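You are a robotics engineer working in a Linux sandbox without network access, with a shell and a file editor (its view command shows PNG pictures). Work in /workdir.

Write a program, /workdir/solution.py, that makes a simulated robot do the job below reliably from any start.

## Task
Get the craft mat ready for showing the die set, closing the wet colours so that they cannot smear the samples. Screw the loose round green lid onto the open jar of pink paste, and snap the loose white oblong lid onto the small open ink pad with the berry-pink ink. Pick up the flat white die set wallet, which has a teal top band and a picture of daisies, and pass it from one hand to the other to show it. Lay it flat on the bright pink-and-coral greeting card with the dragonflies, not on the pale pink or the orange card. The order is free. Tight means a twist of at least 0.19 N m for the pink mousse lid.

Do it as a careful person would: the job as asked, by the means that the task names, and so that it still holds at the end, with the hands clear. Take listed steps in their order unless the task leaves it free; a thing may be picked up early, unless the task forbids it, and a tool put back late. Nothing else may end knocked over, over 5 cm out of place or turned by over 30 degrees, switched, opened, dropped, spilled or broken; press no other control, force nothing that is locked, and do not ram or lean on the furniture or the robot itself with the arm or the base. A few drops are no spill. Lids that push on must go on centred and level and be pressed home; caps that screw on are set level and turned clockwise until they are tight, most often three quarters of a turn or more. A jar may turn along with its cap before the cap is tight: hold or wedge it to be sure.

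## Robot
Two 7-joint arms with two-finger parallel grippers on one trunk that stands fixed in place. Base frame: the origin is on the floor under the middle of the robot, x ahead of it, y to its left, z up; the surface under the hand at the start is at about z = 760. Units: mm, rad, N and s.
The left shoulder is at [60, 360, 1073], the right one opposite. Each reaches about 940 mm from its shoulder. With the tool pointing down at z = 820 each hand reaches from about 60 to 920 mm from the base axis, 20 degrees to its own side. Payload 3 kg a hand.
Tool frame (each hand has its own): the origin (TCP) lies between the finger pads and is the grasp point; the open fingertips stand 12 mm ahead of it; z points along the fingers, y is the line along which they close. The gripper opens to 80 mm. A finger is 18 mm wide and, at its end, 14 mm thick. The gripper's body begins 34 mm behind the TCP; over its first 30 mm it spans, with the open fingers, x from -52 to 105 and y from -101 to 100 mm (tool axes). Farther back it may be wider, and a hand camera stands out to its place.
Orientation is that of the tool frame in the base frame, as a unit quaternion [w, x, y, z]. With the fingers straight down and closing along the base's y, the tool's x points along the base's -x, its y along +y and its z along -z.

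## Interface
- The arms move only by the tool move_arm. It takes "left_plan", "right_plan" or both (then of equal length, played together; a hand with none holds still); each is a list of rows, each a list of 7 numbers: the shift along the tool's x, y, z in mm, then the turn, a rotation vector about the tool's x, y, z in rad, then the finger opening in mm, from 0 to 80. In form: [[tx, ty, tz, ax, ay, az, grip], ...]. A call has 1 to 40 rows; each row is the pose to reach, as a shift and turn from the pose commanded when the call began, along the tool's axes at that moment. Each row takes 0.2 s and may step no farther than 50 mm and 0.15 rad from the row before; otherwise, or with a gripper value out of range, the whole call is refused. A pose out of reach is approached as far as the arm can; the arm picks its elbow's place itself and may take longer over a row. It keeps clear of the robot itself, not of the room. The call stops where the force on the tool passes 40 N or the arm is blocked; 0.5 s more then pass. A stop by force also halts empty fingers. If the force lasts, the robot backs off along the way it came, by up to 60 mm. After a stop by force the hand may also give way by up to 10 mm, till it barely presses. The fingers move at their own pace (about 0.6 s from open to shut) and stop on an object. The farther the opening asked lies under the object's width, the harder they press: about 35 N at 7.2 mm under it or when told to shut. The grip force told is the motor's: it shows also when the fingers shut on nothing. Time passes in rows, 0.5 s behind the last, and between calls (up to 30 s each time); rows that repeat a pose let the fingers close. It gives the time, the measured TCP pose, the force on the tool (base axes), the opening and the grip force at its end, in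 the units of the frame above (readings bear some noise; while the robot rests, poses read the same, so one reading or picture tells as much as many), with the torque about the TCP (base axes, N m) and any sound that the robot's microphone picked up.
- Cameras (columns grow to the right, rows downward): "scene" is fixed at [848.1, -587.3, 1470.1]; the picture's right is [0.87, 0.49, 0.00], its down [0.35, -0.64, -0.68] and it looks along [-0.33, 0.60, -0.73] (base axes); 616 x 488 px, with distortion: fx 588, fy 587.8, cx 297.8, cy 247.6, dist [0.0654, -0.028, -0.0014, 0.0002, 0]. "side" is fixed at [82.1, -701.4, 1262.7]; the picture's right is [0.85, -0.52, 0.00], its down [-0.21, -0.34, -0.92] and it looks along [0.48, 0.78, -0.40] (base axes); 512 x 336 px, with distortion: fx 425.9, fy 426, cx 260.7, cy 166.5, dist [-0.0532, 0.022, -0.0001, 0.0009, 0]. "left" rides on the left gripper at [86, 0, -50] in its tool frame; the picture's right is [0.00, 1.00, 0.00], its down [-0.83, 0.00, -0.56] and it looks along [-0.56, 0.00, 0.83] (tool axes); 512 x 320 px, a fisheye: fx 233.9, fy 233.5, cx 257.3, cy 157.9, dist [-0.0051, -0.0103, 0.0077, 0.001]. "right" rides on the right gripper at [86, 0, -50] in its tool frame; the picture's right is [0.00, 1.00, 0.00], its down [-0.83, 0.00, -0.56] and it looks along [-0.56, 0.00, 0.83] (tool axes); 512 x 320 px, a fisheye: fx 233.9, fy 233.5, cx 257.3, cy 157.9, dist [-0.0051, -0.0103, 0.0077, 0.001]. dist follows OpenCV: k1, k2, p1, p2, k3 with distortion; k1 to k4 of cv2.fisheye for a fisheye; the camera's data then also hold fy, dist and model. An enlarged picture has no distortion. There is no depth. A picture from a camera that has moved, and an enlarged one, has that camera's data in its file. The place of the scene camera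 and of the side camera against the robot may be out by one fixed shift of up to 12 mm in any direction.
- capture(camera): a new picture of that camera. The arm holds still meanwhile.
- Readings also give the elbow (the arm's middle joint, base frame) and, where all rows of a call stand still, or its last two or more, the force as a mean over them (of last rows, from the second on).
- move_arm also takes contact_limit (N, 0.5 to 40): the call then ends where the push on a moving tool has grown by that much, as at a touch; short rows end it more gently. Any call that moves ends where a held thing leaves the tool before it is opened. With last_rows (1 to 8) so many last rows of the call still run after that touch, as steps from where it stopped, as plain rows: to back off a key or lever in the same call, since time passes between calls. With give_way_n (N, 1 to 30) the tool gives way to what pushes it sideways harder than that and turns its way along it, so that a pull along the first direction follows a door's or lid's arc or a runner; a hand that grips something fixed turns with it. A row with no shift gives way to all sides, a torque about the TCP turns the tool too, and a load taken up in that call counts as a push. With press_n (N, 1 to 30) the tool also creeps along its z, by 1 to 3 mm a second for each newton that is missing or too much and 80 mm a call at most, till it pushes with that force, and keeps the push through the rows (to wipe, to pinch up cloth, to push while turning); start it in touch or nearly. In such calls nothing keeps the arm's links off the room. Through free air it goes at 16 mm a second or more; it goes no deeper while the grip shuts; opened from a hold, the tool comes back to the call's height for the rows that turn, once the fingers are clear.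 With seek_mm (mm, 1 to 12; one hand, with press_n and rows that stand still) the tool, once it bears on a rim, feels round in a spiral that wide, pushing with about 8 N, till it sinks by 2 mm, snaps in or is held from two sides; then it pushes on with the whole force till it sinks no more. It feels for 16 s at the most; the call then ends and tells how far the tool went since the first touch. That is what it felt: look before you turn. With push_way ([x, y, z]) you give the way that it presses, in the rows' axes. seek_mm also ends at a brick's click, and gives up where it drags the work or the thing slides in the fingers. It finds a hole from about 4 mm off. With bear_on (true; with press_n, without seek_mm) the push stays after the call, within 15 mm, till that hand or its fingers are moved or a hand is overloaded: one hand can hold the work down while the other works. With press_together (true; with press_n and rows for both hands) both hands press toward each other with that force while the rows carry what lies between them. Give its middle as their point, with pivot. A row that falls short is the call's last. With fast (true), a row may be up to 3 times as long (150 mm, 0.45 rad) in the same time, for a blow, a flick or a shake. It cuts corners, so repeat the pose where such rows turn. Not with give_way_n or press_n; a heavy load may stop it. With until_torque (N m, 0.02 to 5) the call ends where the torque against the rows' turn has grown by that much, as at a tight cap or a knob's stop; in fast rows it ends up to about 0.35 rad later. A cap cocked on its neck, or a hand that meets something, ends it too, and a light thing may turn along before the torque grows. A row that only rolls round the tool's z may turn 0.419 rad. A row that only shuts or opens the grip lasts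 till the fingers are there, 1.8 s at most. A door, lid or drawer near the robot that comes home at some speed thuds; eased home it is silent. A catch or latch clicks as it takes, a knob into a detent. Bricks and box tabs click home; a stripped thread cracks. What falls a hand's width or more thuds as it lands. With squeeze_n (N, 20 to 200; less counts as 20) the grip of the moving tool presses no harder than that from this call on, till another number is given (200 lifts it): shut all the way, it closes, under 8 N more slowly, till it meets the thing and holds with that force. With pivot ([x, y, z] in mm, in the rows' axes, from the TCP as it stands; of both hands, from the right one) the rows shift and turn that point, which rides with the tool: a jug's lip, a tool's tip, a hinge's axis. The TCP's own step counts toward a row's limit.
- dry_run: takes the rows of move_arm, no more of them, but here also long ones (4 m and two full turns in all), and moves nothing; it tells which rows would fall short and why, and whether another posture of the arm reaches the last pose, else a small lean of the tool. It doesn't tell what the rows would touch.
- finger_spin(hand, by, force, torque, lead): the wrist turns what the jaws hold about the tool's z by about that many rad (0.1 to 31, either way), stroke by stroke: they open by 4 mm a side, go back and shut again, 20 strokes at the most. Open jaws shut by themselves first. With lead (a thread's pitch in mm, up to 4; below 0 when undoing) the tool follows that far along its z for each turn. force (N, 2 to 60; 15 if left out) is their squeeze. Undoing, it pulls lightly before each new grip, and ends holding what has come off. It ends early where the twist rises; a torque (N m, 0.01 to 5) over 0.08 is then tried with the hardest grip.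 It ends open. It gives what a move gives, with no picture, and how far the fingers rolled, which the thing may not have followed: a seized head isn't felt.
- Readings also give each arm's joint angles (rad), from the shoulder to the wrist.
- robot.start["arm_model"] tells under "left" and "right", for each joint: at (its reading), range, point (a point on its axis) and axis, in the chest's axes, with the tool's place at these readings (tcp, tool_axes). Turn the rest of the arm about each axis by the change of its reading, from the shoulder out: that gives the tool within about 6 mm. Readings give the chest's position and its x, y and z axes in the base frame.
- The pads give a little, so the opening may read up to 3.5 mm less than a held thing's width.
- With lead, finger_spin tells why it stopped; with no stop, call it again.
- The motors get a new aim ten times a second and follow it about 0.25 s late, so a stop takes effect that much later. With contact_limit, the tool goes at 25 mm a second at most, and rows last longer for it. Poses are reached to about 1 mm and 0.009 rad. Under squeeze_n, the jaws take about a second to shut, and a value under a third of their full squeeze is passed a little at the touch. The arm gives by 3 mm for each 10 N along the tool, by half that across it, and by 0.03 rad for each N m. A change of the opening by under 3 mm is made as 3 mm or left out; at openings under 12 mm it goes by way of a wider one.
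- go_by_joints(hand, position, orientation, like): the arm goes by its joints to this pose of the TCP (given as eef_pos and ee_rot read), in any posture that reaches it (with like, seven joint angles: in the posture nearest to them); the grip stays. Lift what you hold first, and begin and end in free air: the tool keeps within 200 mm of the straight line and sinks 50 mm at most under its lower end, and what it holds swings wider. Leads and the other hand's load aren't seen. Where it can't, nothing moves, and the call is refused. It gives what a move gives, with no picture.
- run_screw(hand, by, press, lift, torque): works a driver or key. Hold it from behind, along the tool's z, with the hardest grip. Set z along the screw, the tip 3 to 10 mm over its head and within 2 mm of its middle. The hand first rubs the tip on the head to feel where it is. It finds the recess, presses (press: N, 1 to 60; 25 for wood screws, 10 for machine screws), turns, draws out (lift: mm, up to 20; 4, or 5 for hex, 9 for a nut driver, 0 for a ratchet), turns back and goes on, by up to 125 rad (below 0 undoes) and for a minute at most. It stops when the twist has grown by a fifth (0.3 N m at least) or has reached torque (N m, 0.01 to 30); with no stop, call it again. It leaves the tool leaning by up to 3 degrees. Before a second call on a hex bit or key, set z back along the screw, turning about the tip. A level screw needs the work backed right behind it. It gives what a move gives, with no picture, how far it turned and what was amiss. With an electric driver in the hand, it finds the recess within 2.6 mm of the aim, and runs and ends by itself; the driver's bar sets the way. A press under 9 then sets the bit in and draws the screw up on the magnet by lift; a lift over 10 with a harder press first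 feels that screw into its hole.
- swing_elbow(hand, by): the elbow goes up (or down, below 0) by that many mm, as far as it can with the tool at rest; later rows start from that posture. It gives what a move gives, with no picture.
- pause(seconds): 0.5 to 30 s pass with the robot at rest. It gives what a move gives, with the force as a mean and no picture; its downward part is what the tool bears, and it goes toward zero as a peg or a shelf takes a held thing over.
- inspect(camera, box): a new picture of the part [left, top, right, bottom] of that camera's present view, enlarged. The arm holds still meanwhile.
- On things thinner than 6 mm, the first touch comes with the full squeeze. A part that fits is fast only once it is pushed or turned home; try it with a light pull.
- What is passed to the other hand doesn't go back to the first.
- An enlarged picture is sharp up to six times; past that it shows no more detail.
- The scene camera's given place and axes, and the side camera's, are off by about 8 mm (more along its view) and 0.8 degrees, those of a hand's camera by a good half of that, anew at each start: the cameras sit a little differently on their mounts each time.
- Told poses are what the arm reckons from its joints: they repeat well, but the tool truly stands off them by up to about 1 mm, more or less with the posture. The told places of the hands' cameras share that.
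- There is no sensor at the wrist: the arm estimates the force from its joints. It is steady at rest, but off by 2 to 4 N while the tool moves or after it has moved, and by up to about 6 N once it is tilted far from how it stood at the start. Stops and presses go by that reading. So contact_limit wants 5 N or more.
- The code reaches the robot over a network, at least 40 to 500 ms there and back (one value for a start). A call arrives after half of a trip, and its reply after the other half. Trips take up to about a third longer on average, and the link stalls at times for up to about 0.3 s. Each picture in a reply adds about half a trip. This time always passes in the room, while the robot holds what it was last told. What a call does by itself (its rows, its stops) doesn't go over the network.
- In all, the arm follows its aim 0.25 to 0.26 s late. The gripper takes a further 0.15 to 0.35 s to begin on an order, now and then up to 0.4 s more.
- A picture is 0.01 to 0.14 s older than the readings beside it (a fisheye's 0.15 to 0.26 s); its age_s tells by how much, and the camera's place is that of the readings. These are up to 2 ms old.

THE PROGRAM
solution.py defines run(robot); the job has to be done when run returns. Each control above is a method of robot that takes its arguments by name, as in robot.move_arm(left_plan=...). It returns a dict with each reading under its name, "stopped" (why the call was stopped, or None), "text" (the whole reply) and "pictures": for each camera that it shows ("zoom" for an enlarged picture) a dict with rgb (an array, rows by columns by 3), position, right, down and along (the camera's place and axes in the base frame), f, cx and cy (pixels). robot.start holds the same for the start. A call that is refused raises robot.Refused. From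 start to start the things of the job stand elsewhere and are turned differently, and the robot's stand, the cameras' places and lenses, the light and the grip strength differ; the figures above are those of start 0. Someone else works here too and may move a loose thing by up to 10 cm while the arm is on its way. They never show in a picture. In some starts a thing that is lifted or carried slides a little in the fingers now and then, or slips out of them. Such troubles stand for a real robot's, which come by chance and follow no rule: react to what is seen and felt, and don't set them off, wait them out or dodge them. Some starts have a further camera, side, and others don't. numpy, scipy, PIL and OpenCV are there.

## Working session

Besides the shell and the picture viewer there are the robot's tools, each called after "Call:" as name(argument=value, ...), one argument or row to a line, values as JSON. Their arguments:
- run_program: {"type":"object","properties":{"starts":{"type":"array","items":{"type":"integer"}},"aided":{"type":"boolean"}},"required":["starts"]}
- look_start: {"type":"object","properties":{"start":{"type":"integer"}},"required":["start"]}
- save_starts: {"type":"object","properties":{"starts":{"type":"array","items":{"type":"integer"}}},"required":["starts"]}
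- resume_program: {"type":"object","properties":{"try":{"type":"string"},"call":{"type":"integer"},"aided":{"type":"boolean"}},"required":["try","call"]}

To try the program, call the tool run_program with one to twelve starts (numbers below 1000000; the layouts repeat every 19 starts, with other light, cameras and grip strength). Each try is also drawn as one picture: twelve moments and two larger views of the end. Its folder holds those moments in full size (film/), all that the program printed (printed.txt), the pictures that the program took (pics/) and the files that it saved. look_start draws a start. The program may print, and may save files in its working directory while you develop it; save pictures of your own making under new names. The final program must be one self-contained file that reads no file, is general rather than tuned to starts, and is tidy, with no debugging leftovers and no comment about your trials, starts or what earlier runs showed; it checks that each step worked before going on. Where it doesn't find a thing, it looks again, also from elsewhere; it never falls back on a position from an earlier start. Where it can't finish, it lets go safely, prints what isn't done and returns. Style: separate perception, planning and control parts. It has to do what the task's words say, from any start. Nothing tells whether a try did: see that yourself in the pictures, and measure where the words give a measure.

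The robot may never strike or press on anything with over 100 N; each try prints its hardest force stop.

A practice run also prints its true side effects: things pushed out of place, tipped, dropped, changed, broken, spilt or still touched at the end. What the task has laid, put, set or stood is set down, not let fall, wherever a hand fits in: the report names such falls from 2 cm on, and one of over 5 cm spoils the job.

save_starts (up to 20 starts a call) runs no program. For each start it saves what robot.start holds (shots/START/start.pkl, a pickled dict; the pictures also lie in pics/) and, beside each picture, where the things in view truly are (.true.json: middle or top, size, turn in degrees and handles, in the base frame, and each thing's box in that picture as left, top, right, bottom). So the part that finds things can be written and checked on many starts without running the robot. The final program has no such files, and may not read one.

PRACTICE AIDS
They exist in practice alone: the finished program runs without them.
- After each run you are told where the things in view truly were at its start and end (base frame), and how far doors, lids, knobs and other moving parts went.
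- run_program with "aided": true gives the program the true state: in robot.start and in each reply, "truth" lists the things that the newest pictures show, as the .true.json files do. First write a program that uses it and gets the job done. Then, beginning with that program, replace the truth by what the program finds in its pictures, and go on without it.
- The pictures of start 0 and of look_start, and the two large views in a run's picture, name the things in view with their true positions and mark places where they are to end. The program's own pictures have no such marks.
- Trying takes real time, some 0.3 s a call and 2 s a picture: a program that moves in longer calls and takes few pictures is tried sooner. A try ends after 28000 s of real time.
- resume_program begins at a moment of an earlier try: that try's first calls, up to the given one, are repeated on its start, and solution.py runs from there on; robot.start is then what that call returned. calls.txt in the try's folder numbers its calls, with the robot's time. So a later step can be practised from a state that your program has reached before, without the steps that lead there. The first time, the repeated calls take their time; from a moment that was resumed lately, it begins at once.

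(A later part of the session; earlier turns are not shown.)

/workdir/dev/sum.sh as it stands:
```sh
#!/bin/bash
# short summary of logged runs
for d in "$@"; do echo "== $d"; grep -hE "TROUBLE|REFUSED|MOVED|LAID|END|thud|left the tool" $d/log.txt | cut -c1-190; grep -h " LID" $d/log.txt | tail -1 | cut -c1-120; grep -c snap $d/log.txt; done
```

Call:
run_program(
  starts=[108,109,110,111,112,113,114,115,116,117],
  aided=true,
)

```text
start 108: the program ran to its end; ended at 333 s after 201 calls; force stops 0; side effects: none; picture: runs/019_start108/film.png
truly, at the start (base frame, mm): pink mousse jar middle [782.0, -194.0, 784.0], turned -141.0 degrees; pink dye ink pad middle [539.0, -157.0, 773.0], turned -66.0 degrees; die set wallet middle [362.0, 130.0, 848.0], turned -90.0 degrees; dragonfly greeting card middle [646.0, 99.0, 769.0], turned -85.0 degrees; yellow blending tool middle [510.0, -305.0, 796.0], turned -90.0 degrees; pink blending tool middle [580.0, -305.0, 796.0], turned -90.0 degrees; white blending tool middle [650.0, -302.0, 796.0], turned -90.0 degrees; coral dye pad lid middle [556.0, -194.0, 778.0], turned -66.0 degrees; coral dye ink pad middle [556.0, -194.0, 773.0], turned -66.0 degrees; wooden stamp middle [550.0, -390.0, 772.0], turned -96.0 degrees; yellow pigment pad lid middle [669.0, -168.0, 815.0], turned -119.0 degrees; yellow pigment ink pad middle [669.0, -168.0, 809.0], turned -119.0 degrees; wooden stamp middle [485.0, -405.0, 772.0], turned -82.0 degrees; die wallet cover middle [362.0, 130.0, 850.0], turned to -0.0 degrees (shut 0.0, open 178.0); red pigment pad lid middle [670.0, -166.0, 797.0], turned -114.0 degrees; dragonfly greeting card front middle [646.0, 99.0, 771.0], turned to -0.0 degrees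 (shut 0.0, open 178.0)
truly, at the end (base frame, mm): pink mousse jar middle [782.0, -195.0, 784.0], turned -165.0 degrees; pink dye ink pad middle [540.0, -156.0, 773.0], turned -66.0 degrees; die set wallet middle [647.0, 93.0, 775.0], turned -84.0 degrees; dragonfly greeting card middle [646.0, 99.0, 770.0], turned -85.0 degrees; wooden stamp middle [485.0, -405.0, 772.0], turned -82.0 degrees; yellow blending tool middle [510.0, -305.0, 796.0], turned -90.0 degrees; wooden stamp middle [550.0, -390.0, 772.0], turned -96.0 degrees; pink blending tool middle [580.0, -305.0, 796.0], turned -90.0 degrees; peach card blank front middle [560.0, 515.0, 764.0], turned to 2.4 degrees (shut 0.0, open 178.0); peach card blank middle [560.0, 515.0, 760.0], turned -92.0 degrees; cream card panel middle [545.0, -535.0, 760.0], turned -87.0 degrees; leaf folder flap middle [607.0, 289.0, 769.0], turned to -0.0 degrees (shut 0.0, open 178.0); leaf embossing folder middle [607.0, 289.0, 767.0], turned -59.0 degrees; white blending tool middle [650.0, -302.0, 796.0], turned -90.0 degrees; coral dye pad lid middle [556.0, -194.0, 778.0], turned -66.0 degrees; punch lever middle [699.0, -390.0, 807.0], turned to -0.0 degrees (shut 0.0, open 15.0)
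truly, parts that move: die wallet cover turns from 0 (shut) to 178 (open) degrees: -0 at the start, -0 to -0 on the way, -0 at the end; dragonfly greeting card front turns from 0 (shut) to 178 (open) degrees: -0 at the start, -0 to -0 on the way, -0 at the end; flower folder flap turns from 0 (shut) to 178 (open) degrees: -0 at the start, -0 to -0 on the way, -0 at the end; leaf folder flap turns from 0 (shut) to 178 (open) degrees: -0 at the start, -0 to -0 on the way, -0 at the end; orange card flap turns from 0 (shut) to 178 (open) degrees: -0 at the start, -0 to -0 on the way, -0 at the end; punch lever turns from 0 (shut) to 15 (open) degrees: -0 at the start, -0 to -0 on the way, -0 at the end; pale pink greeting card front turns from 0 (shut) to 178 (open) degrees: -0 at the start, -0 to -0 on the way, -0 at the end; peach card blank front turns from 0 (shut) to 178 (open) degrees: 2.4 at the start, 2.4 to 2.4 on the way, 2.4 at the end

start 109: the program ran to its end; ended at 407 s after 222 calls; force stops 0; side effects: none; picture: runs/019_start109/film.png
truly, at the start (base frame, mm): pink mousse jar middle [832.0, -170.0, 784.0], turned 85.0 degrees; pink dye ink pad middle [589.0, -107.0, 773.0], turned -66.0 degrees; die set wallet middle [412.0, 180.0, 848.0], turned -90.0 degrees; dragonfly greeting card middle [696.0, 149.0, 769.0], turned -85.0 degrees; die wallet cover middle [412.0, 180.0, 850.0], turned to -0.0 degrees (shut 0.0, open 178.0); yellow blending tool middle [560.0, -255.0, 796.0], turned -90.0 degrees; wooden card rack middle [440.0, 180.0, 803.0], turned -90.0 degrees; pink blending tool middle [630.0, -255.0, 796.0], turned -90.0 degrees; wooden stamp middle [535.0, -355.0, 772.0], turned -82.0 degrees; wooden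 stamp middle [600.0, -340.0, 772.0], turned -96.0 degrees; coral dye pad lid middle [606.0, -144.0, 778.0], turned -66.0 degrees; pink dye pad lid middle [450.0, -120.0, 766.0], turned -90.0 degrees; coral dye ink pad middle [606.0, -144.0, 773.0], turned -66.0 degrees; white blending tool middle [700.0, -252.0, 796.0], turned -90.0 degrees; yellow pigment pad lid middle [720.0, -118.0, 815.0], turned -119.0 degrees; leaf folder flap middle [657.0, 339.0, 769.0], turned to -0.0 degrees (shut 0.0, open 178.0)
truly, at the end (base frame, mm): pink mousse jar middle [832.0, -170.0, 784.0], turned 43.0 degrees; pink dye ink pad middle [592.0, -106.0, 773.0], turned -66.0 degrees; die set wallet middle [696.0, 152.0, 775.0], turned -85.0 degrees; dragonfly greeting card middle [695.0, 147.0, 770.0], turned -84.0 degrees; wooden stamp middle [535.0, -355.0, 772.0], turned -82.0 degrees; yellow blending tool middle [560.0, -255.0, 796.0], turned -90.0 degrees; wooden stamp middle [600.0, -340.0, 772.0], turned -96.0 degrees; wooden card rack middle [440.0, 180.0, 803.0], turned -90.0 degrees; cream card panel middle [595.0, -485.0, 760.0], turned -87.0 degrees; pink blending tool middle [630.0, -255.0, 796.0], turned -90.0 degrees; peach card blank front middle [610.0, 565.0, 764.0], turned to 2.4 degrees (shut 0.0, open 178.0); peach card blank middle [610.0, 565.0, 760.0], turned -92.0 degrees; leaf folder flap middle [657.0, 339.0, 769.0], turned to -0.0 degrees (shut 0.0, open 178.0); leaf embossing folder middle [657.0, 339.0, 767.0], turned -59.0 degrees; blue cleaning cloth middle [358.0, -692.0, 761.0], its own corners [[251.0, -595.0, 761.0], [259.0, -793.0, 761.0], [458.0, -785.0, 761.0], [450.0, -588.0, 761.0]], 100% lying open; flower folder flap middle [689.0,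 304.0, 774.0], turned to -0.0 degrees (shut 0.0, open 178.0)
truly, parts that move: die wallet cover turns from 0 (shut) to 178 (open) degrees: -0 at the start, -0.1 to -0 on the way, -0 at the end; leaf folder flap turns from 0 (shut) to 178 (open) degrees: -0 at the start, -0 to -0 on the way, -0 at the end; flower folder flap turns from 0 (shut) to 178 (open) degrees: -0 at the start, -0 to -0 on the way, -0 at the end; dragonfly greeting card front turns from 0 (shut) to 178 (open) degrees: -0 at the start, -0 to -0 on the way, -0 at the end; white card blank front turns from 0 (shut) to 178 (open) degrees: 2.4 at the start, 2.4 to 2.4 on the way, 2.4 at the end; pale pink greeting card front turns from 0 (shut) to 178 (open) degrees: -0 at the start, -0 to -0 on the way, -0 at the end; orange card flap turns from 0 (shut) to 178 (open) degrees: -0 at the start, -0 to -0 on the way, -0 at the end; peach card blank front turns from 0 (shut) to 178 (open) degrees: 2.4 at the start, 2.4 to 2.4 on the way, 2.4 at the end

start 110: the program ran to its end; ended at 392 s after 218 calls; force stops 0; side effects: none; picture: runs/019_start110/film.png
truly, at the start (base frame, mm): pink mousse jar middle [889.0, -105.0, 784.0], turned 56.0 degrees; pink dye ink pad middle [639.0, -57.0, 773.0], turned -66.0 degrees; die set wallet middle [463.0, 230.0, 848.0], turned -90.0 degrees; dragonfly greeting card middle [747.0, 199.0, 769.0], turned -85.0 degrees; blue cleaning cloth middle [408.0, -642.0, 761.0], its own corners [[301.0, -545.0, 761.0], [309.0, -743.0, 761.0], [508.0, -735.0, 761.0], [500.0, -538.0, 761.0]], 100% lying open; die wallet cover middle [463.0, 230.0, 850.0], turned to -0.0 degrees (shut 0.0, open 178.0); white card blank front middle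 [635.0, -610.0, 764.0], turned to 2.4 degrees (shut 0.0, open 178.0); white card blank middle [635.0, -610.0, 760.0], turned -92.0 degrees; wooden card rack middle [490.0, 230.0, 803.0], turned -90.0 degrees; dragonfly greeting card front middle [747.0, 199.0, 771.0], turned to -0.0 degrees (shut 0.0, open 178.0); orange card flap middle [685.0, 75.0, 768.0], turned to -0.0 degrees (shut 0.0, open 178.0); glass craft mat middle [745.0, 147.0, 763.0], turned -90.0 degrees; flower folder flap middle [739.0, 354.0, 774.0], turned to -0.0 degrees (shut 0.0, open 178.0); flower embossing folder middle [739.0, 354.0, 772.0], turned -68.0 degrees; pink mousse lid middle [500.0, 50.0, 767.0], turned -90.0 degrees; leaf folder flap middle [707.0, 389.0, 769.0], turned to -0.0 degrees (shut 0.0, open 178.0)
truly, at the end (base frame, mm): pink mousse jar middle [889.0, -105.0, 784.0], turned 14.0 degrees; pink dye ink pad middle [641.0, -56.0, 773.0], turned -66.0 degrees; die set wallet middle [746.0, 202.0, 775.0], turned -85.0 degrees; wooden card rack middle [490.0, 230.0, 803.0], turned -90.0 degrees; wooden stamp middle [585.0, -305.0, 772.0], turned -82.0 degrees; blue cleaning cloth middle [408.0, -642.0, 761.0], its own corners [[301.0, -545.0, 761.0], [309.0, -743.0, 761.0], [508.0, -735.0, 761.0], [500.0, -538.0, 761.0]], 100% lying open; cream card panel middle [645.0, -435.0, 760.0], turned -87.0 degrees; wooden stamp middle [650.0, -290.0, 772.0], turned -96.0 degrees; yellow blending tool middle [610.0, -205.0, 796.0], turned -90.0 degrees; white card blank front middle [635.0, -610.0, 764.0], turned to 2.4 degrees (shut 0.0, open 178.0); leaf folder flap middle [707.0, 389.0, 769.0], turned to -0.0 degrees (shut 0.0, open 178.0); white card blank middle [635.0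, -610.0, 760.0], turned -92.0 degrees; leaf embossing folder middle [707.0, 389.0, 767.0], turned -59.0 degrees; peach card blank front middle [660.0, 615.0, 764.0], turned to 2.4 degrees (shut 0.0, open 178.0); peach card blank middle [660.0, 615.0, 760.0], turned -92.0 degrees; pink blending tool middle [680.0, -205.0, 796.0], turned -90.0 degrees
truly, parts that move: die wallet cover turns from 0 (shut) to 178 (open) degrees: -0 at the start, -0.1 to -0 on the way, -0 at the end; white card blank front turns from 0 (shut) to 178 (open) degrees: 2.4 at the start, 2.4 to 2.4 on the way, 2.4 at the end; dragonfly greeting card front turns from 0 (shut) to 178 (open) degrees: -0 at the start, -0 to -0 on the way, -0 at the end; orange card flap turns from 0 (shut) to 178 (open) degrees: -0 at the start, -0 to -0 on the way, -0 at the end; flower folder flap turns from 0 (shut) to 178 (open) degrees: -0 at the start, -0 to -0 on the way, -0 at the end; leaf folder flap turns from 0 (shut) to 178 (open) degrees: -0 at the start, -0 to -0 on the way, -0 at the end; pale pink greeting card front turns from 0 (shut) to 178 (open) degrees: -0 at the start, -0 to -0 on the way, -0 at the end; peach card blank front turns from 0 (shut) to 178 (open) degrees: 2.4 at the start, 2.4 to 2.4 on the way, 2.4 at the end

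start 111: the program ran to its end; ended at 347 s after 213 calls; force stops 0; side effects: none; picture: runs/019_start111/film.png
truly, at the start (base frame, mm): pink mousse jar middle [785.0, -106.0, 784.0], turned 30.0 degrees; pink dye ink pad middle [539.0, -107.0, 773.0], turned -66.0 degrees; die set wallet middle [362.0, 180.0, 848.0], turned -90.0 degrees; dragonfly greeting card middle [646.0, 149.0, 769.0], turned -85.0 degrees; yellow blending tool middle [510.0, -255.0, 796.0], turned -90.0 degrees; pink blending tool middle [580.0, -255.0, 796.0], turned -90.0 degrees; coral dye pad lid middle [556.0, -144.0, 778.0], turned -66.0 degrees; coral dye ink pad middle [556.0, -144.0, 773.0], turned -66.0 degrees; wooden stamp middle [485.0, -355.0, 772.0], turned -82.0 degrees; wooden stamp middle [550.0, -340.0, 772.0], turned -96.0 degrees; white blending tool middle [650.0, -252.0, 796.0], turned -90.0 degrees; pink dye pad lid middle [400.0, -120.0, 766.0], turned -90.0 degrees; yellow pigment pad lid middle [669.0, -118.0, 815.0], turned -119.0 degrees; flower folder flap middle [639.0, 304.0, 774.0], turned to -0.0 degrees (shut 0.0, open 178.0); yellow pigment ink pad middle [669.0, -118.0, 809.0], turned -119.0 degrees; dragonfly greeting card front middle [646.0, 149.0, 771.0], turned to -0.0 degrees (shut 0.0, open 178.0)
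truly, at the end (base frame, mm): pink mousse jar middle [785.0, -106.0, 784.0], turned -13.0 degrees; pink dye ink pad middle [541.0, -106.0, 773.0], turned -66.0 degrees; die set wallet middle [649.0, 146.0, 775.0], turned -86.0 degrees; dragonfly greeting card middle [646.0, 149.0, 770.0], turned -85.0 degrees; wooden stamp middle [485.0, -355.0, 772.0], turned -82.0 degrees; wooden stamp middle [550.0, -340.0, 772.0], turned -96.0 degrees; yellow blending tool middle [510.0, -255.0, 796.0], turned -90.0 degrees; cream card panel middle [545.0, -485.0, 760.0], turned -87.0 degrees; wooden card rack middle [390.0, 180.0, 803.0], turned -90.0 degrees; pink blending tool middle [580.0, -255.0, 796.0], turned -90.0 degrees; leaf folder flap middle [607.0, 339.0, 769.0], turned to -0.0 degrees (shut 0.0, open 178.0); peach card blank front middle [560.0, 565.0, 764.0], turned to 2.4 degrees (shut 0.0, open 178.0); leaf embossing folder middle [607.0, 339.0, 767.0], turned -59.0 degrees; peach card blank middle [560.0, 565.0, 760.0], turned -92.0 degrees; leaf folder sleeve middle [634.0, 355.0, 768.0], turned -59.0 degrees; flower folder flap middle [639.0, 304.0, 774.0], turned to -0.0 degrees (shut 0.0, open 178.0)
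truly, parts that move: flower folder flap turns from 0 (shut) to 178 (open) degrees: -0 at the start, -0 to -0 on the way, -0 at the end; dragonfly greeting card front turns from 0 (shut) to 178 (open) degrees: -0 at the start, -0 to -0 on the way, -0 at the end; die wallet cover turns from 0 (shut) to 178 (open) degrees: -0 at the start, -0 to -0 on the way, -0 at the end; leaf folder flap turns from 0 (shut) to 178 (open) degrees: -0 at the start, -0 to -0 on the way, -0 at the end; punch lever turns from 0 (shut) to 15 (open) degrees: -0 at the start, -0 to -0 on the way, -0 at the end; white card blank front turns from 0 (shut) to 178 (open) degrees: 2.4 at the start, 2.4 to 2.4 on the way, 2.4 at the end; pale pink greeting card front turns from 0 (shut) to 178 (open) degrees: -0 at the start, -0 to -0 on the way, -0 at the end; orange card flap turns from 0 (shut) to 178 (open) degrees: -0 at the start, -0 to -0 on the way, -0 at the end

start 112: the program ran to its end; ended at 368 s after 207 calls; force stops 0; side effects: none; picture: runs/019_start112/film.png
truly, at the start (base frame, mm): pink mousse jar middle [819.0, -81.0, 784.0], turned 3.0 degrees; pink dye ink pad middle [589.0, -107.0, 773.0], turned -66.0 degrees; die set wallet middle [412.0, 180.0, 848.0], turned -90.0 degrees; dragonfly greeting card middle [696.0, 149.0, 769.0], turned -85.0 degrees; die wallet cover middle [412.0, 180.0, 850.0], turned to -0.0 degrees (shut 0.0, open 178.0); yellow blending tool middle [560.0, -255.0, 796.0], turned -90.0 degrees; pink blending tool middle [630.0, -255.0, 796.0], turned -90.0 degrees; wooden stamp middle [535.0, -355.0, 772.0], turned -82.0 degrees; wooden stamp middle [600.0, -340.0, 772.0], turned -96.0 degrees; wooden card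 rack middle [440.0, 180.0, 803.0], turned -90.0 degrees; coral dye pad lid middle [606.0, -144.0, 778.0], turned -66.0 degrees; pink dye pad lid middle [450.0, -120.0, 766.0], turned -90.0 degrees; coral dye ink pad middle [606.0, -144.0, 773.0], turned -66.0 degrees; white blending tool middle [700.0, -252.0, 796.0], turned -90.0 degrees; yellow pigment pad lid middle [719.0, -118.0, 815.0], turned -119.0 degrees; punch lever middle [749.0, -340.0, 807.0], turned to -0.0 degrees (shut 0.0, open 15.0)
truly, at the end (base frame, mm): pink mousse jar middle [819.0, -81.0, 784.0], turned -21.0 degrees; pink dye ink pad middle [591.0, -106.0, 773.0], turned -66.0 degrees; die set wallet middle [697.0, 145.0, 775.0], turned -87.0 degrees; dragonfly greeting card middle [697.0, 149.0, 770.0], turned -85.0 degrees; wooden stamp middle [535.0, -355.0, 772.0], turned -82.0 degrees; yellow blending tool middle [560.0, -255.0, 796.0], turned -90.0 degrees; wooden stamp middle [600.0, -340.0, 772.0], turned -96.0 degrees; cream card panel middle [595.0, -485.0, 760.0], turned -87.0 degrees; wooden card rack middle [440.0, 180.0, 803.0], turned -90.0 degrees; pink blending tool middle [630.0, -255.0, 796.0], turned -90.0 degrees; peach card blank front middle [610.0, 565.0, 764.0], turned to 2.4 degrees (shut 0.0, open 178.0); peach card blank middle [610.0, 565.0, 760.0], turned -92.0 degrees; leaf folder flap middle [657.0, 339.0, 769.0], turned to -0.0 degrees (shut 0.0, open 178.0); leaf embossing folder middle [657.0, 339.0, 767.0], turned -59.0 degrees; blue cleaning cloth middle [358.0, -692.0, 761.0], its own corners [[251.0, -595.0, 761.0], [259.0, -793.0, 761.0], [458.0, -785.0, 761.0], [450.0, -588.0, 761.0]], 100% lying open; flower folder flap middle [689.0, 304.0,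 774.0], turned to -0.0 degrees (shut 0.0, open 178.0)
truly, parts that move: die wallet cover turns from 0 (shut) to 178 (open) degrees: -0 at the start, -0 to -0 on the way, -0 at the end; punch lever turns from 0 (shut) to 15 (open) degrees: -0 at the start, -0 to -0 on the way, -0 at the end; orange card flap turns from 0 (shut) to 178 (open) degrees: -0 at the start, -0 to -0 on the way, -0 at the end; dragonfly greeting card front turns from 0 (shut) to 178 (open) degrees: -0 at the start, -0 to -0 on the way, -0 at the end; flower folder flap turns from 0 (shut) to 178 (open) degrees: -0 at the start, -0 to -0 on the way, -0 at the end; white card blank front turns from 0 (shut) to 178 (open) degrees: 2.4 at the start, 2.4 to 2.4 on the way, 2.4 at the end; leaf folder flap turns from 0 (shut) to 178 (open) degrees: -0 at the start, -0 to -0 on the way, -0 at the end; pale pink greeting card front turns from 0 (shut) to 178 (open) degrees: -0 at the start, -0 to -0 on the way, -0 at the end

start 113: the program ran to its end; ended at 377 s after 212 calls; force stops 0; side effects: none; picture: runs/019_start113/film.png
truly, at the start (base frame, mm): pink mousse jar middle [843.0, -102.0, 784.0], turned -45.0 degrees; pink dye ink pad middle [589.0, -107.0, 773.0], turned -66.0 degrees; die set wallet middle [412.0, 180.0, 848.0], turned -90.0 degrees; dragonfly greeting card middle [696.0, 149.0, 769.0], turned -85.0 degrees; yellow blending tool middle [560.0, -255.0, 796.0], turned -90.0 degrees; pink blending tool middle [630.0, -255.0, 796.0], turned -90.0 degrees; flower folder flap middle [689.0, 304.0, 774.0], turned to -0.0 degrees (shut 0.0, open 178.0); flower embossing folder middle [689.0, 304.0, 772.0], turned -68.0 degrees; leaf folder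 flap middle [657.0, 339.0, 769.0], turned to -0.0 degrees (shut 0.0, open 178.0); leaf embossing folder middle [657.0, 339.0, 767.0], turned -59.0 degrees; dragonfly greeting card front middle [696.0, 149.0, 771.0], turned to -0.0 degrees (shut 0.0, open 178.0); coral dye pad lid middle [606.0, -144.0, 778.0], turned -66.0 degrees; white blending tool middle [700.0, -252.0, 796.0], turned -90.0 degrees; flower folder sleeve middle [719.0, 316.0, 773.0], turned -68.0 degrees; yellow pigment pad lid middle [719.0, -118.0, 815.0], turned -119.0 degrees; coral dye ink pad middle [606.0, -144.0, 773.0], turned -66.0 degrees
truly, at the end (base frame, mm): pink mousse jar middle [843.0, -102.0, 784.0], turned -85.0 degrees; pink dye ink pad middle [591.0, -106.0, 773.0], turned -66.0 degrees; die set wallet middle [697.0, 156.0, 775.0], turned -85.0 degrees; wooden stamp middle [535.0, -355.0, 772.0], turned -82.0 degrees; yellow blending tool middle [560.0, -255.0, 796.0], turned -90.0 degrees; wooden stamp middle [600.0, -340.0, 772.0], turned -96.0 degrees; cream card panel middle [595.0, -485.0, 760.0], turned -87.0 degrees; wooden card rack middle [440.0, 180.0, 803.0], turned -90.0 degrees; pink blending tool middle [630.0, -255.0, 796.0], turned -90.0 degrees; peach card blank front middle [610.0, 565.0, 764.0], turned to 2.4 degrees (shut 0.0, open 178.0); peach card blank middle [610.0, 565.0, 760.0], turned -92.0 degrees; leaf folder flap middle [657.0, 339.0, 769.0], turned to -0.0 degrees (shut 0.0, open 178.0); leaf embossing folder middle [657.0, 339.0, 767.0], turned -59.0 degrees; blue cleaning cloth middle [358.0, -692.0, 761.0], its own corners [[251.0, -595.0, 761.0], [259.0, -793.0, 761.0], [458.0, -785.0, 761.0], [450.0, -588.0, 761.0]], 100% lying open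; white card blank front middle [585.0, -660.0, 764.0], turned to 2.4 degrees (shut 0.0, open 178.0); flower folder flap middle [689.0, 304.0, 774.0], turned to -0.0 degrees (shut 0.0, open 178.0)
truly, parts that move: flower folder flap turns from 0 (shut) to 178 (open) degrees: -0 at the start, -0 to -0 on the way, -0 at the end; leaf folder flap turns from 0 (shut) to 178 (open) degrees: -0 at the start, -0 to -0 on the way, -0 at the end; dragonfly greeting card front turns from 0 (shut) to 178 (open) degrees: -0 at the start, -0 to -0 on the way, -0 at the end; die wallet cover turns from 0 (shut) to 178 (open) degrees: -0 at the start, -0 to -0 on the way, -0 at the end; white card blank front turns from 0 (shut) to 178 (open) degrees: 2.4 at the start, 2.4 to 2.4 on the way, 2.4 at the end; pale pink greeting card front turns from 0 (shut) to 178 (open) degrees: -0 at the start, -0 to -0 on the way, -0 at the end; orange card flap turns from 0 (shut) to 178 (open) degrees: -0 at the start, -0 to -0 on the way, -0 at the end; peach card blank front turns from 0 (shut) to 178 (open) degrees: 2.4 at the start, 2.4 to 2.4 on the way, 2.4 at the end

start 114: the program ran to its end; ended at 2261 s after 1477 calls; force stops 0; side effects: none; picture: runs/019_start114/film.png
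truly, at the start (base frame, mm): pink mousse jar middle [786.0, -202.0, 784.0], turned 152.0 degrees; pink dye ink pad middle [539.0, -157.0, 773.0], turned -66.0 degrees; die set wallet middle [362.0, 130.0, 848.0], turned -90.0 degrees; dragonfly greeting card middle [646.0, 99.0, 769.0], turned -85.0 degrees; die wallet cover middle [362.0, 130.0, 850.0], turned to -0.0 degrees (shut 0.0, open 178.0); yellow blending tool middle [510.0, -305.0, 796.0], turned -90.0 degrees; pink blending tool middle [580.0, -305.0, 796.0], turned -90.0 degrees; wooden card rack middle [390.0, 130.0, 803.0], turned -90.0 degrees; wooden stamp middle [485.0, -405.0, 772.0], turned -82.0 degrees; wooden stamp middle [550.0, -390.0, 772.0], turned -96.0 degrees; white blending tool middle [650.0, -302.0, 796.0], turned -90.0 degrees; coral dye pad lid middle [556.0, -194.0, 778.0], turned -66.0 degrees; coral dye ink pad middle [556.0, -194.0, 773.0], turned -66.0 degrees; dragonfly greeting card front middle [646.0, 99.0, 771.0], turned to -0.0 degrees (shut 0.0, open 178.0); flower folder flap middle [639.0, 254.0, 774.0], turned to -0.0 degrees (shut 0.0, open 178.0); flower embossing folder middle [639.0, 254.0, 772.0], turned -68.0 degrees
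truly, at the end (base frame, mm): pink mousse jar middle [786.0, -199.0, 784.0], turned 106.0 degrees; pink dye ink pad middle [540.0, -156.0, 773.0], turned -66.0 degrees; die set wallet middle [648.0, 117.0, 776.0], turned -85.0 degrees; dragonfly greeting card middle [642.0, 98.0, 770.0], turned -81.0 degrees; wooden stamp middle [485.0, -405.0, 772.0], turned -82.0 degrees; yellow blending tool middle [510.0, -305.0, 796.0], turned -90.0 degrees; wooden stamp middle [550.0, -390.0, 772.0], turned -96.0 degrees; pink blending tool middle [580.0, -305.0, 796.0], turned -90.0 degrees; peach card blank front middle [560.0, 515.0, 764.0], turned to 2.4 degrees (shut 0.0, open 178.0); peach card blank middle [560.0, 515.0, 760.0], turned -92.0 degrees; cream card panel middle [545.0, -535.0, 760.0], turned -87.0 degrees; leaf folder flap middle [607.0, 289.0, 769.0], turned to -0.0 degrees (shut 0.0, open 178.0); leaf embossing folder middle [607.0, 289.0, 767.0], turned -59.0 degrees; white blending tool middle [650.0, -302.0, 796.0], turned -90.0 degrees; coral dye pad lid middle [556.0, -194.0, 778.0], turned -66.0 degrees; punch lever middle [699.0, -390.0, 807.0], turned to -0.0 degrees (shut 0.0, open 15.0)
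truly, parts that move: die wallet cover turns from 0 (shut) to 178 (open) degrees: -0 at the start, -0 to -0 on the way, -0 at the end; dragonfly greeting card front turns from 0 (shut) to 178 (open) degrees: -0 at the start, -0 to -0 on the way, -0 at the end; flower folder flap turns from 0 (shut) to 178 (open) degrees: -0 at the start, -0 to -0 on the way, -0 at the end; leaf folder flap turns from 0 (shut) to 178 (open) degrees: -0 at the start, -0 to -0 on the way, -0 at the end; orange card flap turns from 0 (shut) to 178 (open) degrees: -0 at the start, -0 to -0 on the way, -0 at the end; pale pink greeting card front turns from 0 (shut) to 178 (open) degrees: -0 at the start, -0 to -0 on the way, -0 at the end; peach card blank front turns from 0 (shut) to 178 (open) degrees: 2.4 at the start, 2.4 to 2.4 on the way, 2.4 at the end; punch lever turns from 0 (shut) to 15 (open) degrees: -0 at the start, -0 to -0 on the way, -0 at the end
Not done: screwing the lid tight on the jar (a twist of 0.19 N m has not been felt).

start 115: the program ran to its end; ended at 2952 s after 1508 calls; force stops 0; side effects: none; picture: runs/019_start115/film.png
truly, at the start (base frame, mm): pink mousse jar middle [831.0, -167.0, 784.0], turned 65.0 degrees; pink dye ink pad middle [589.0, -107.0, 773.0], turned -66.0 degrees; die set wallet middle [412.0, 180.0, 848.0], turned -90.0 degrees; dragonfly greeting card middle [696.0, 149.0, 769.0], turned -85.0 degrees; die wallet cover middle [412.0, 180.0, 850.0], turned to -0.0 degrees (shut 0.0, open 178.0); yellow blending tool middle [560.0, -255.0, 796.0], turned -90.0 degrees; pink blending tool middle [630.0, -255.0, 796.0], turned -90.0 degrees; wooden stamp middle [535.0, -355.0, 772.0], turned -82.0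 degrees; wooden stamp middle [600.0, -340.0, 772.0], turned -96.0 degrees; wooden card rack middle [440.0, 180.0, 803.0], turned -90.0 degrees; white blending tool middle [700.0, -252.0, 796.0], turned -90.0 degrees; coral dye pad lid middle [606.0, -144.0, 778.0], turned -66.0 degrees; coral dye ink pad middle [606.0, -144.0, 773.0], turned -66.0 degrees; pink dye pad lid middle [450.0, -120.0, 766.0], turned -90.0 degrees; punch lever middle [749.0, -340.0, 807.0], turned to -0.0 degrees (shut 0.0, open 15.0); yellow pigment pad lid middle [719.0, -118.0, 815.0], turned -119.0 degrees
truly, at the end (base frame, mm): pink mousse jar middle [831.0, -166.0, 784.0], turned 50.0 degrees; pink dye ink pad middle [591.0, -106.0, 773.0], turned -66.0 degrees; die set wallet middle [698.0, 145.0, 775.0], turned -87.0 degrees; dragonfly greeting card middle [696.0, 149.0, 770.0], turned -84.0 degrees; wooden stamp middle [535.0, -355.0, 772.0], turned -82.0 degrees; yellow blending tool middle [560.0, -255.0, 796.0], turned -90.0 degrees; wooden stamp middle [600.0, -340.0, 772.0], turned -96.0 degrees; cream card panel middle [595.0, -485.0, 760.0], turned -87.0 degrees; wooden card rack middle [440.0, 180.0, 803.0], turned -90.0 degrees; pink blending tool middle [630.0, -255.0, 796.0], turned -90.0 degrees; peach card blank front middle [610.0, 565.0, 764.0], turned to 2.4 degrees (shut 0.0, open 178.0); peach card blank middle [610.0, 565.0, 760.0], turned -92.0 degrees; leaf folder flap middle [657.0, 339.0, 769.0], turned to -0.0 degrees (shut 0.0, open 178.0); leaf embossing folder middle [657.0, 339.0, 767.0], turned -59.0 degrees; blue cleaning cloth middle [358.0, -692.0, 761.0], its own corners [[251.0, -595.0, 761.0], [259.0, -793.0, 761.0], [458.0, -785.0, 761.0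], [450.0, -588.0, 761.0]], 100% lying open; flower folder flap middle [689.0, 304.0, 774.0], turned to -0.0 degrees (shut 0.0, open 178.0)
truly, parts that move: die wallet cover turns from 0 (shut) to 178 (open) degrees: -0 at the start, -0.1 to -0 on the way, -0 at the end; punch lever turns from 0 (shut) to 15 (open) degrees: -0 at the start, -0 to -0 on the way, -0 at the end; dragonfly greeting card front turns from 0 (shut) to 178 (open) degrees: -0 at the start, -0 to -0 on the way, -0 at the end; orange card flap turns from 0 (shut) to 178 (open) degrees: -0 at the start, -0 to -0 on the way, -0 at the end; flower folder flap turns from 0 (shut) to 178 (open) degrees: -0 at the start, -0 to -0 on the way, -0 at the end; white card blank front turns from 0 (shut) to 178 (open) degrees: 2.4 at the start, 2.4 to 2.4 on the way, 2.4 at the end; leaf folder flap turns from 0 (shut) to 178 (open) degrees: -0 at the start, -0 to -0 on the way, -0 at the end; pale pink greeting card front turns from 0 (shut) to 178 (open) degrees: -0 at the start, -0 to -0 on the way, -0 at the end
Not done: screwing the lid tight on the jar (a twist of 0.19 N m has not been felt).

start 116: the program ran to its end; ended at 311 s after 184 calls; force stops 0; side effects: none; picture: runs/019_start116/film.png
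truly, at the start (base frame, mm): pink mousse jar middle [783.0, -204.0, 784.0], turned -113.0 degrees; pink dye ink pad middle [539.0, -157.0, 773.0], turned -66.0 degrees; die set wallet middle [362.0, 130.0, 848.0], turned -90.0 degrees; dragonfly greeting card middle [646.0, 99.0, 769.0], turned -85.0 degrees; dragonfly greeting card front middle [646.0, 99.0, 771.0], turned to -0.0 degrees (shut 0.0, open 178.0); flower folder flap middle [639.0, 254.0, 774.0], turned to -0.0 degrees (shut 0.0, open 178.0); flower embossing folder middle [639.0, 254.0, 772.0], turned -68.0 degrees; flower folder sleeve middle [669.0, 266.0, 773.0], turned -68.0 degrees; pink blending tool middle [580.0, -305.0, 796.0], turned -90.0 degrees; white blending tool middle [650.0, -302.0, 796.0], turned -90.0 degrees; yellow blending tool middle [510.0, -305.0, 796.0], turned -90.0 degrees; leaf folder flap middle [607.0, 289.0, 769.0], turned to -0.0 degrees (shut 0.0, open 178.0); glass craft mat middle [645.0, 47.0, 763.0], turned -90.0 degrees; leaf embossing folder middle [607.0, 289.0, 767.0], turned -59.0 degrees; punch lever middle [699.0, -390.0, 807.0], turned to -0.0 degrees (shut 0.0, open 15.0); yellow pigment pad lid middle [669.0, -168.0, 815.0], turned -119.0 degrees
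truly, at the end (base frame, mm): pink mousse jar middle [785.0, -204.0, 784.0], turned -116.0 degrees; pink dye ink pad middle [541.0, -156.0, 773.0], turned -66.0 degrees; die set wallet middle [646.0, 94.0, 775.0], turned -85.0 degrees; wooden stamp middle [485.0, -405.0, 772.0], turned -82.0 degrees; yellow blending tool middle [510.0, -305.0, 796.0], turned -90.0 degrees; wooden stamp middle [550.0, -390.0, 772.0], turned -96.0 degrees; pink blending tool middle [580.0, -305.0, 796.0], turned -90.0 degrees; peach card blank front middle [560.0, 515.0, 764.0], turned to 2.4 degrees (shut 0.0, open 178.0); peach card blank middle [560.0, 515.0, 760.0], turned -92.0 degrees; cream card panel middle [545.0, -535.0, 760.0], turned -87.0 degrees; leaf folder flap middle [607.0, 289.0, 769.0], turned to -0.0 degrees (shut 0.0, open 178.0); leaf embossing folder middle [607.0, 289.0, 767.0], turned -59.0 degrees; white blending tool middle [650.0, -302.0, 796.0], turned -90.0 degrees; coral dye pad lid middle [556.0, -194.0, 778.0], turned -66.0 degrees; punch lever middle [699.0, -390.0, 807.0], turned to -0.0 degrees (shut 0.0, open 15.0); wooden card rack middle [390.0, 130.0, 803.0], turned -90.0 degrees
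truly, parts that move: dragonfly greeting card front turns from 0 (shut) to 178 (open) degrees: -0 at the start, -0 to -0 on the way, -0 at the end; flower folder flap turns from 0 (shut) to 178 (open) degrees: -0 at the start, -0 to -0 on the way, -0 at the end; leaf folder flap turns from 0 (shut) to 178 (open) degrees: -0 at the start, -0 to -0 on the way, -0 at the end; punch lever turns from 0 (shut) to 15 (open) degrees: -0 at the start, -0 to -0 on the way, -0 at the end; pale pink greeting card front turns from 0 (shut) to 178 (open) degrees: -0 at the start, -0 to -0 on the way, -0 at the end; die wallet cover turns from 0 (shut) to 178 (open) degrees: -0 at the start, -0 to -0 on the way, -0 at the end; orange card flap turns from 0 (shut) to 178 (open) degrees: -0 at the start, -0 to -0 on the way, -0 at the end; peach card blank front turns from 0 (shut) to 178 (open) degrees: 2.4 at the start, 2.4 to 2.4 on the way, 2.4 at the end
Not done: screwing the lid tight on the jar (the right arm cannot reach its goal).

start 117: the program ran to its end; ended at 2654 s after 1510 calls; force stops 0; side effects: none; picture: runs/019_start117/film.png
truly, at the start (base frame, mm): pink mousse jar middle [771.0, -224.0, 784.0], turned 90.0 degrees; pink dye ink pad middle [539.0, -157.0, 773.0], turned -66.0 degrees; die set wallet middle [362.0, 130.0, 848.0], turned -90.0 degrees; dragonfly greeting card middle [646.0, 99.0, 769.0], turned -85.0 degrees; yellow blending tool middle [510.0, -305.0, 796.0], turned -90.0 degrees; pink blending tool middle [580.0, -305.0, 796.0], turned -90.0 degrees; flower folder flap middle [639.0, 254.0, 774.0], turned to -0.0 degrees (shut 0.0, open 178.0); flower embossing folder middle [639.0, 254.0, 772.0],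 turned -68.0 degrees; coral dye pad lid middle [556.0, -194.0, 778.0], turned -66.0 degrees; leaf folder flap middle [607.0, 289.0, 769.0], turned to -0.0 degrees (shut 0.0, open 178.0); leaf embossing folder middle [607.0, 289.0, 767.0], turned -59.0 degrees; coral dye ink pad middle [556.0, -194.0, 773.0], turned -66.0 degrees; white blending tool middle [650.0, -302.0, 796.0], turned -90.0 degrees; flower folder sleeve middle [669.0, 266.0, 773.0], turned -68.0 degrees; leaf folder sleeve middle [634.0, 305.0, 768.0], turned -59.0 degrees; wooden stamp middle [550.0, -390.0, 772.0], turned -96.0 degrees
truly, at the end (base frame, mm): pink mousse jar middle [771.0, -223.0, 784.0], turned 69.0 degrees; pink dye ink pad middle [541.0, -156.0, 773.0], turned -66.0 degrees; die set wallet middle [646.0, 95.0, 775.0], turned -85.0 degrees; dragonfly greeting card middle [646.0, 99.0, 770.0], turned -85.0 degrees; wooden stamp middle [485.0, -405.0, 772.0], turned -82.0 degrees; yellow blending tool middle [510.0, -305.0, 796.0], turned -90.0 degrees; wooden stamp middle [550.0, -390.0, 772.0], turned -96.0 degrees; pink blending tool middle [580.0, -305.0, 796.0], turned -90.0 degrees; peach card blank front middle [560.0, 515.0, 764.0], turned to 2.4 degrees (shut 0.0, open 178.0); peach card blank middle [560.0, 515.0, 760.0], turned -92.0 degrees; cream card panel middle [545.0, -535.0, 760.0], turned -87.0 degrees; leaf folder flap middle [607.0, 289.0, 769.0], turned to -0.0 degrees (shut 0.0, open 178.0); leaf embossing folder middle [607.0, 289.0, 767.0], turned -59.0 degrees; white blending tool middle [650.0, -302.0, 796.0], turned -90.0 degrees; coral dye pad lid middle [556.0, -194.0, 778.0], turned -66.0 degrees; punch lever middle [699.0, -390.0, 807.0],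 turned to -0.0 degrees (shut 0.0, open 15.0)
truly, parts that move: flower folder flap turns from 0 (shut) to 178 (open) degrees: -0 at the start, -0 to -0 on the way, -0 at the end; leaf folder flap turns from 0 (shut) to 178 (open) degrees: -0 at the start, -0 to -0 on the way, -0 at the end; dragonfly greeting card front turns from 0 (shut) to 178 (open) degrees: -0 at the start, -0 to -0 on the way, -0 at the end; die wallet cover turns from 0 (shut) to 178 (open) degrees: -0 at the start, -0 to -0 on the way, -0 at the end; pale pink greeting card front turns from 0 (shut) to 178 (open) degrees: -0 at the start, -0 to -0 on the way, -0 at the end; orange card flap turns from 0 (shut) to 178 (open) degrees: -0 at the start, -0 to -0 on the way, -0 at the end; peach card blank front turns from 0 (shut) to 178 (open) degrees: 2.4 at the start, 2.4 to 2.4 on the way, 2.4 at the end; punch lever turns from 0 (shut) to 15 (open) degrees: -0 at the start, -0 to -0 on the way, -0 at the end
Not done: screwing the lid tight on the jar (a twist of 0.19 N m has not been felt).
```

```bash
cd /workdir; dev/sum.sh runs/019_*
```

```text
== runs/019_start108
200  329.2 LAID <[648.   93.2 775.2] yaw 6.4 tilt 2.2> <[646.1  98.6 773.7] yaw 5.3 tilt 0.0>
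201  332.8 END 345
159  254.7 LID [ 0.88 -0.21  4.39] twist 0.26
1
== runs/019_start109
221  402.2 LAID <[696.4 152.2 778.5] yaw 5.8 tilt 1.9> <[696.  149.3 773.7] yaw 5.3 tilt 0.0>
222  406.9 END 374
178  318.0 LID [0.7  0.75 4.06] twist 0.23
1
== runs/019_start110
217  388.2 LAID <[747.7 202.2 778. ] yaw 5.8 tilt 1.5> <[745.9 199.3 774.6] yaw 5.3 tilt 0.0>
218  391.9 END 372
176  308.1 LID [0.28 0.83 4.69] twist 0.27
1
== runs/019_start111
212  343.3 LAID <[649.9 146.1 777. ] yaw 4.8 tilt 1.6> <[646.5 149.4 773.2] yaw 5.3 tilt 0.0>
213  346.7 END 355
170  271.0 LID [0.6  0.08 4.27] twist 0.22999999999999998
1
== runs/019_start112
206  363.1 LAID <[698.1 145.8 778.7] yaw 3.7 tilt 1.7> <[695.  149.3 774. ] yaw 5.1 tilt 0.0>
207  367.4 END 357
164  285.2 LID [-0.07  0.31  4.45] twist 0.32
1
== runs/019_start113
211  372.5 LAID <[697.2 155.2 776.9] yaw 6.1 tilt 2.5> <[695.2 147.7 773.6] yaw 5.3 tilt 0.0>
212  377.0 END 360
170  293.0 LID [ 0.74 -0.16  4.43] twist 0.22
1
== runs/019_start114
338  524.6 TROUBLE close_jar a twist of 0.19 N m has not been felt
607  932.1 TROUBLE close_jar a twist of 0.19 N m has not been felt
879 1344.5 TROUBLE close_jar a twist of 0.19 N m has not been felt
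1152 1757.0 TROUBLE close_jar a twist of 0.19 N m has not been felt
1422 2166.7 TROUBLE close_jar a twist of 0.19 N m has not been felt
1476 2257.5 LAID <[649.1 117.3 775.2] yaw 6.0 tilt 3.1> <[646.   98.5 775.2] yaw 5.4 tilt 0.0>
1477 2261.4 END 1746
1414 2149.8 LID [0.77 1.86 6.33] twist 0.21
1
== runs/019_start115
349  683.1 TROUBLE close_jar a twist of 0.19 N m has not been felt
624 1215.3 TROUBLE close_jar a twist of 0.19 N m has not been felt
898 1752.1 TROUBLE close_jar a twist of 0.19 N m has not been felt
1179 2301.6 TROUBLE close_jar a twist of 0.19 N m has not been felt
1453 2836.0 TROUBLE close_jar a twist of 0.19 N m has not been felt
1507 2946.2 LAID <[699.1 144.8 776.2] yaw 3.9 tilt 1.5> <[695.5 148.1 773.4] yaw 5.3 tilt 0.0>
1508 2951.4 END 2021
1445 2814.6 LID [1.07 0.26 6.06] twist 0.14
1
== runs/019_start116
 77  134.2 TROUBLE close_jar the green lid does not sit on its place
100  171.3 TROUBLE close_jar the right arm cannot reach its goal
109  182.1 TROUBLE close_jar the right arm cannot reach its goal
118  193.0 TROUBLE close_jar the right arm cannot reach its goal
127  203.8 TROUBLE close_jar the right arm cannot reach its goal
183  306.4 LAID <[646.2  94.5 777.1] yaw 5.8 tilt 1.9> <[644.9  98.8 773.4] yaw 5.2 tilt 0.0>
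184  310.6 END 321
1
== runs/019_start117
344  613.9 TROUBLE close_jar a twist of 0.19 N m has not been felt
628 1103.8 TROUBLE close_jar a twist of 0.19 N m has not been felt
903 1585.0 TROUBLE close_jar a twist of 0.19 N m has not been felt
1184 2072.1 TROUBLE close_jar a twist of 0.19 N m has not been felt
1455 2550.9 TROUBLE close_jar a twist of 0.19 N m has not been felt
1509 2649.8 LAID <[645.9  94.8 777. ] yaw 5.1 tilt 1.9> <[644.8  99.1 772. ] yaw 5.2 tilt 0.0>
1510 2654.2 END 1891
1447 2531.5 LID [ 1.03 -0.87  6.73] twist 0.24000000000000002
1
```

```bash
cd /workdir; for s in 114 115 117 116 113; do echo == $s; grep -E "mount right|measure open jar|TOUCH green" runs/019_start$s/log.txt | head -4| cut -c1-150; grep -E "measure green lid| LID" runs/019_start$s/log.txt | head -$([ $s = 113 ] && echo 6 || echo 18) | awk '/measure/{m=$0; sub(/.*green lid/,"",m); if (last) print last; last=m} / LID/{print last, "  tw", $NF; last=""}' | cut -c1-150; done
```

```text
== 114
 24   32.2 mount right [ 1.67  0.17  1.39 -0.38  3.37 12.98] [1.03 1.   0.95]
 63  105.2   measure open jar 0.56 <[ 787.6 -202.9  801.4] yaw -0.4 tilt 0.0> | true [786.0, -202.0, 784.0] 152.0 0 [766.0, 802.0]
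 68  110.8 TOUCH green lid True [-0.33 -0.28  2.79]
 1.0 <[402.2 -50.8 774. ] yaw -0.0 tilt 0.3> | true [400.0, -50.0, 767.0] -90.0 0 [760.0, 773.0]
 1.0 <[ 736.3 -221.1  862.7] yaw 157.6 tilt 0.2> | true [734.0, -220.0, 854.0] -112.0 0 [848.0, 861.0]
 1.0 <[ 789.1 -201.9  810.5] yaw 102.8 tilt 0.1> | true [787.0, -200.0, 802.0] -167.0 0 [795.0, 809.0]   tw 0.0
 1.0 <[ 788.8 -201.5  810. ] yaw 47.8 tilt 0.5> | true [787.0, -200.0, 802.0] 138.0 0 [795.0, 808.0]   tw 0.0
 1.0 <[ 788.8 -201.1  809.5] yaw 173.0 tilt 0.4> | true [787.0, -200.0, 801.0] 83.0 0 [794.0, 808.0]   tw 0.03
 1.0 <[ 788.3 -201.7  809.2] yaw 118.5 tilt 0.0> | true [786.0, -200.0, 801.0] 29.0 0 [794.0, 807.0]   tw 0.03999999999999998
 1.0 <[ 788.4 -202.1  808.8] yaw 64.1 tilt 0.4> | true [786.0, -200.0, 800.0] -26.0 0 [793.0, 807.0]   tw -0.019999999999999997
 1.0 <[ 788.4 -202.9  808.2] yaw 9.5 tilt 0.4> | true [787.0, -201.0, 800.0] -80.0 0 [793.0, 806.0]   tw 0.0
 1.0 <[ 788.4 -200.8  807.6] yaw 135.3 tilt 0.2> | true [787.0, -200.0, 799.0] -135.0 0 [793.0, 806.0]   tw 0.21000000000000002
 1.0 <[ 787.5 -202.3  807.8] yaw 122.1 tilt 0.1> | true [786.0, -201.0, 799.0] -148.0 0 [793.0, 806.0]   tw 0.24
== 115
 24   41.6 mount right [-1.07 -0.81  3.34  0.59  0.05  0.37] [1.01 1.   0.99]
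 64  129.4   measure open jar 0.67 <[ 830.6 -169.5  799.5] yaw -0.2 tilt 0.0> | true [831.0, -167.0, 784.0] 65.0 0 [766.0, 802.0]
 69  138.6 TOUCH green lid True [-0.19  0.17  1.9 ]
 0.99 <[450.7  -2.9 772.9] yaw -0.1 tilt 0.3> | true [450.0, 0.0, 767.0] -90.0 0 [760.0, 773.0]
 0.99 <[ 789.9 -203.9  863.1] yaw 173.8 tilt 0.2> | true [790.0, -201.0, 858.0] -96.0 0 [851.0, 864.0]
 0.99 <[ 832.8 -169.4  807.9] yaw 119.1 tilt 0.4> | true [833.0, -167.0, 802.0] -151.0 0 [795.0, 809.0]   tw 0.0
 0.99 <[ 832.3 -168.5  807.4] yaw 64.7 tilt 0.3> | true [832.0, -166.0, 802.0] 155.0 0 [795.0, 808.0]   tw 0.04
 0.99 <[ 832.3 -169.2  807. ] yaw 9.9 tilt 0.1> | true [832.0, -167.0, 801.0] 100.0 0 [794.0, 808.0]   tw 0.04999999999999999
 0.99 <[ 831.4 -168.3  806.5] yaw 134.3 tilt 0.3> | true [832.0, -166.0, 801.0] 44.0 0 [794.0, 807.0]   tw -0.030000000000000013
 0.99 <[ 831.6 -167.9  806. ] yaw 79.0 tilt 0.4> | true [832.0, -165.0, 800.0] -11.0 0 [793.0, 807.0]   tw -0.02
 0.99 <[ 831.3 -168.4  805.5] yaw 24.3 tilt 0.1> | true [832.0, -166.0, 800.0] -66.0 0 [793.0, 806.0]   tw 0.01
 0.99 <[ 833.3 -168.5  805.2] yaw 150.3 tilt 0.3> | true [833.0, -166.0, 800.0] -120.0 0 [793.0, 806.0]   tw 0.15
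 0.99 <[ 831.2 -168.6  805.3] yaw 136.8 tilt 0.3> | true [831.0, -166.0, 800.0] -133.0 0 [793.0, 806.0]   tw 0.21000000000000002
== 117
 24   38.8 mount right [ -3.72  -1.27 -10.77   0.64  -1.06  -3.34] [1.01 1.   0.97]
 63  119.0   measure open jar 0.65 <[ 770.3 -224.4  798.8] yaw -0.0 tilt 0.0> | true [771.0, -224.0, 784.0] 90.0 0 [766.0, 802.0]
 68  126.3 TOUCH green lid True [-0.17  0.19  2.34]
 0.99 <[400.  -51.  772.8] yaw 0.1 tilt 0.4> | true [400.0, -50.0, 767.0] -90.0 0 [760.0, 773.0]
 0.99 <[ 719.1 -244.2  863.2] yaw 155.8 tilt 0.3> | true [720.0, -243.0, 857.0] -114.0 0 [850.0, 864.0]
 0.99 <[ 771.5 -224.1  807.9] yaw 101.0 tilt 0.1> | true [772.0, -224.0, 802.0] -169.0 0 [795.0, 809.0]   tw 0.0
 0.99 <[ 770.6 -224.7  807.7] yaw 46.2 tilt 0.3> | true [771.0, -224.0, 802.0] 136.0 0 [795.0, 808.0]   tw -0.04000000000000001
 0.99 <[ 772.  -223.9  807.2] yaw 171.5 tilt 0.4> | true [773.0, -223.0, 801.0] 81.0 0 [794.0, 808.0]   tw -0.02
 0.99 <[ 771.4 -224.7  806.3] yaw 117.4 tilt 0.1> | true [772.0, -224.0, 801.0] 27.0 0 [794.0, 807.0]   tw -0.03
 0.99 <[ 771.7 -224.4  806.2] yaw 63.1 tilt 0.3> | true [772.0, -224.0, 800.0] -27.0 0 [793.0, 807.0]   tw -0.04000000000000001
 0.99 <[ 771.1 -224.8  805.8] yaw 8.8 tilt 0.3> | true [772.0, -224.0, 800.0] -81.0 0 [793.0, 806.0]   tw 0.009999999999999953
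 0.99 <[ 771.3 -225.   805.4] yaw 134.2 tilt 0.2> | true [772.0, -224.0, 799.0] -136.0 0 [793.0, 806.0]   tw 0.22
 0.99 <[ 770.7 -223.7  805.3] yaw 120.5 tilt 0.2> | true [771.0, -223.0, 799.0] -150.0 0 [793.0, 806.0]   tw 0.22
== 116
 24   36.9 mount right [-0.64  6.14 -6.02 -2.47 10.47 -1.22] [1.04 1.   0.95]
 63  115.2   measure open jar 0.63 <[ 782.1 -203.7  798.8] yaw 0.4 tilt 0.0> | true [783.0, -204.0, 784.0] -113.0 0 [766.0, 802.0]
 68  122.3 TOUCH green lid True [0.41 0.34 2.6 ]
 0.99 <[399.8 -50.6 773.1] yaw 0.1 tilt 0.3> | true [400.0, -50.0, 767.0] -90.0 0 [760.0, 773.0]
 0.99 <[ 731.2 -223.4  862.6] yaw 157.6 tilt 0.4> | true [732.0, -223.0, 856.0] -113.0 0 [850.0, 863.0]
 0.99 <[ 783.5 -204.1  808.3] yaw 102.6 tilt 0.3> | true [784.0, -204.0, 802.0] -167.0 0 [795.0, 809.0]
== 113
 24   35.7 mount right [  3.19   1.1   -1.25  -1.49  -4.26 -10.56] [1.05 1.   0.94]
 63  112.0   measure open jar 0.93 <[ 843.  -104.2  801.5] yaw -1.3 tilt 0.0> | true [843.0, -102.0, 784.0] -45.0 0 [766.0, 802.0]
 68  119.0 TOUCH green lid True [ 0.1  -0.12 -0.31]
 0.99 <[450.2  -1.8 773.1] yaw 0.0 tilt 0.3> | true [450.0, 0.0, 767.0] -90.0 0 [760.0, 773.0]
 0.99 <[ 804.  -141.2  862.4] yaw 172.0 tilt 0.2> | true [804.0, -139.0, 856.0] -98.0 0 [849.0, 863.0]
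 0.99 <[ 845.4 -104.1  808.7] yaw 116.9 tilt 0.3> | true [845.0, -102.0, 802.0] -153.0 0 [795.0, 809.0]   tw 0.0
 0.99 <[ 844.4 -103.9  808.4] yaw 62.1 tilt 0.1> | true [844.0, -102.0, 802.0] 152.0 0 [795.0, 808.0]   tw 0.03999999999999998
```

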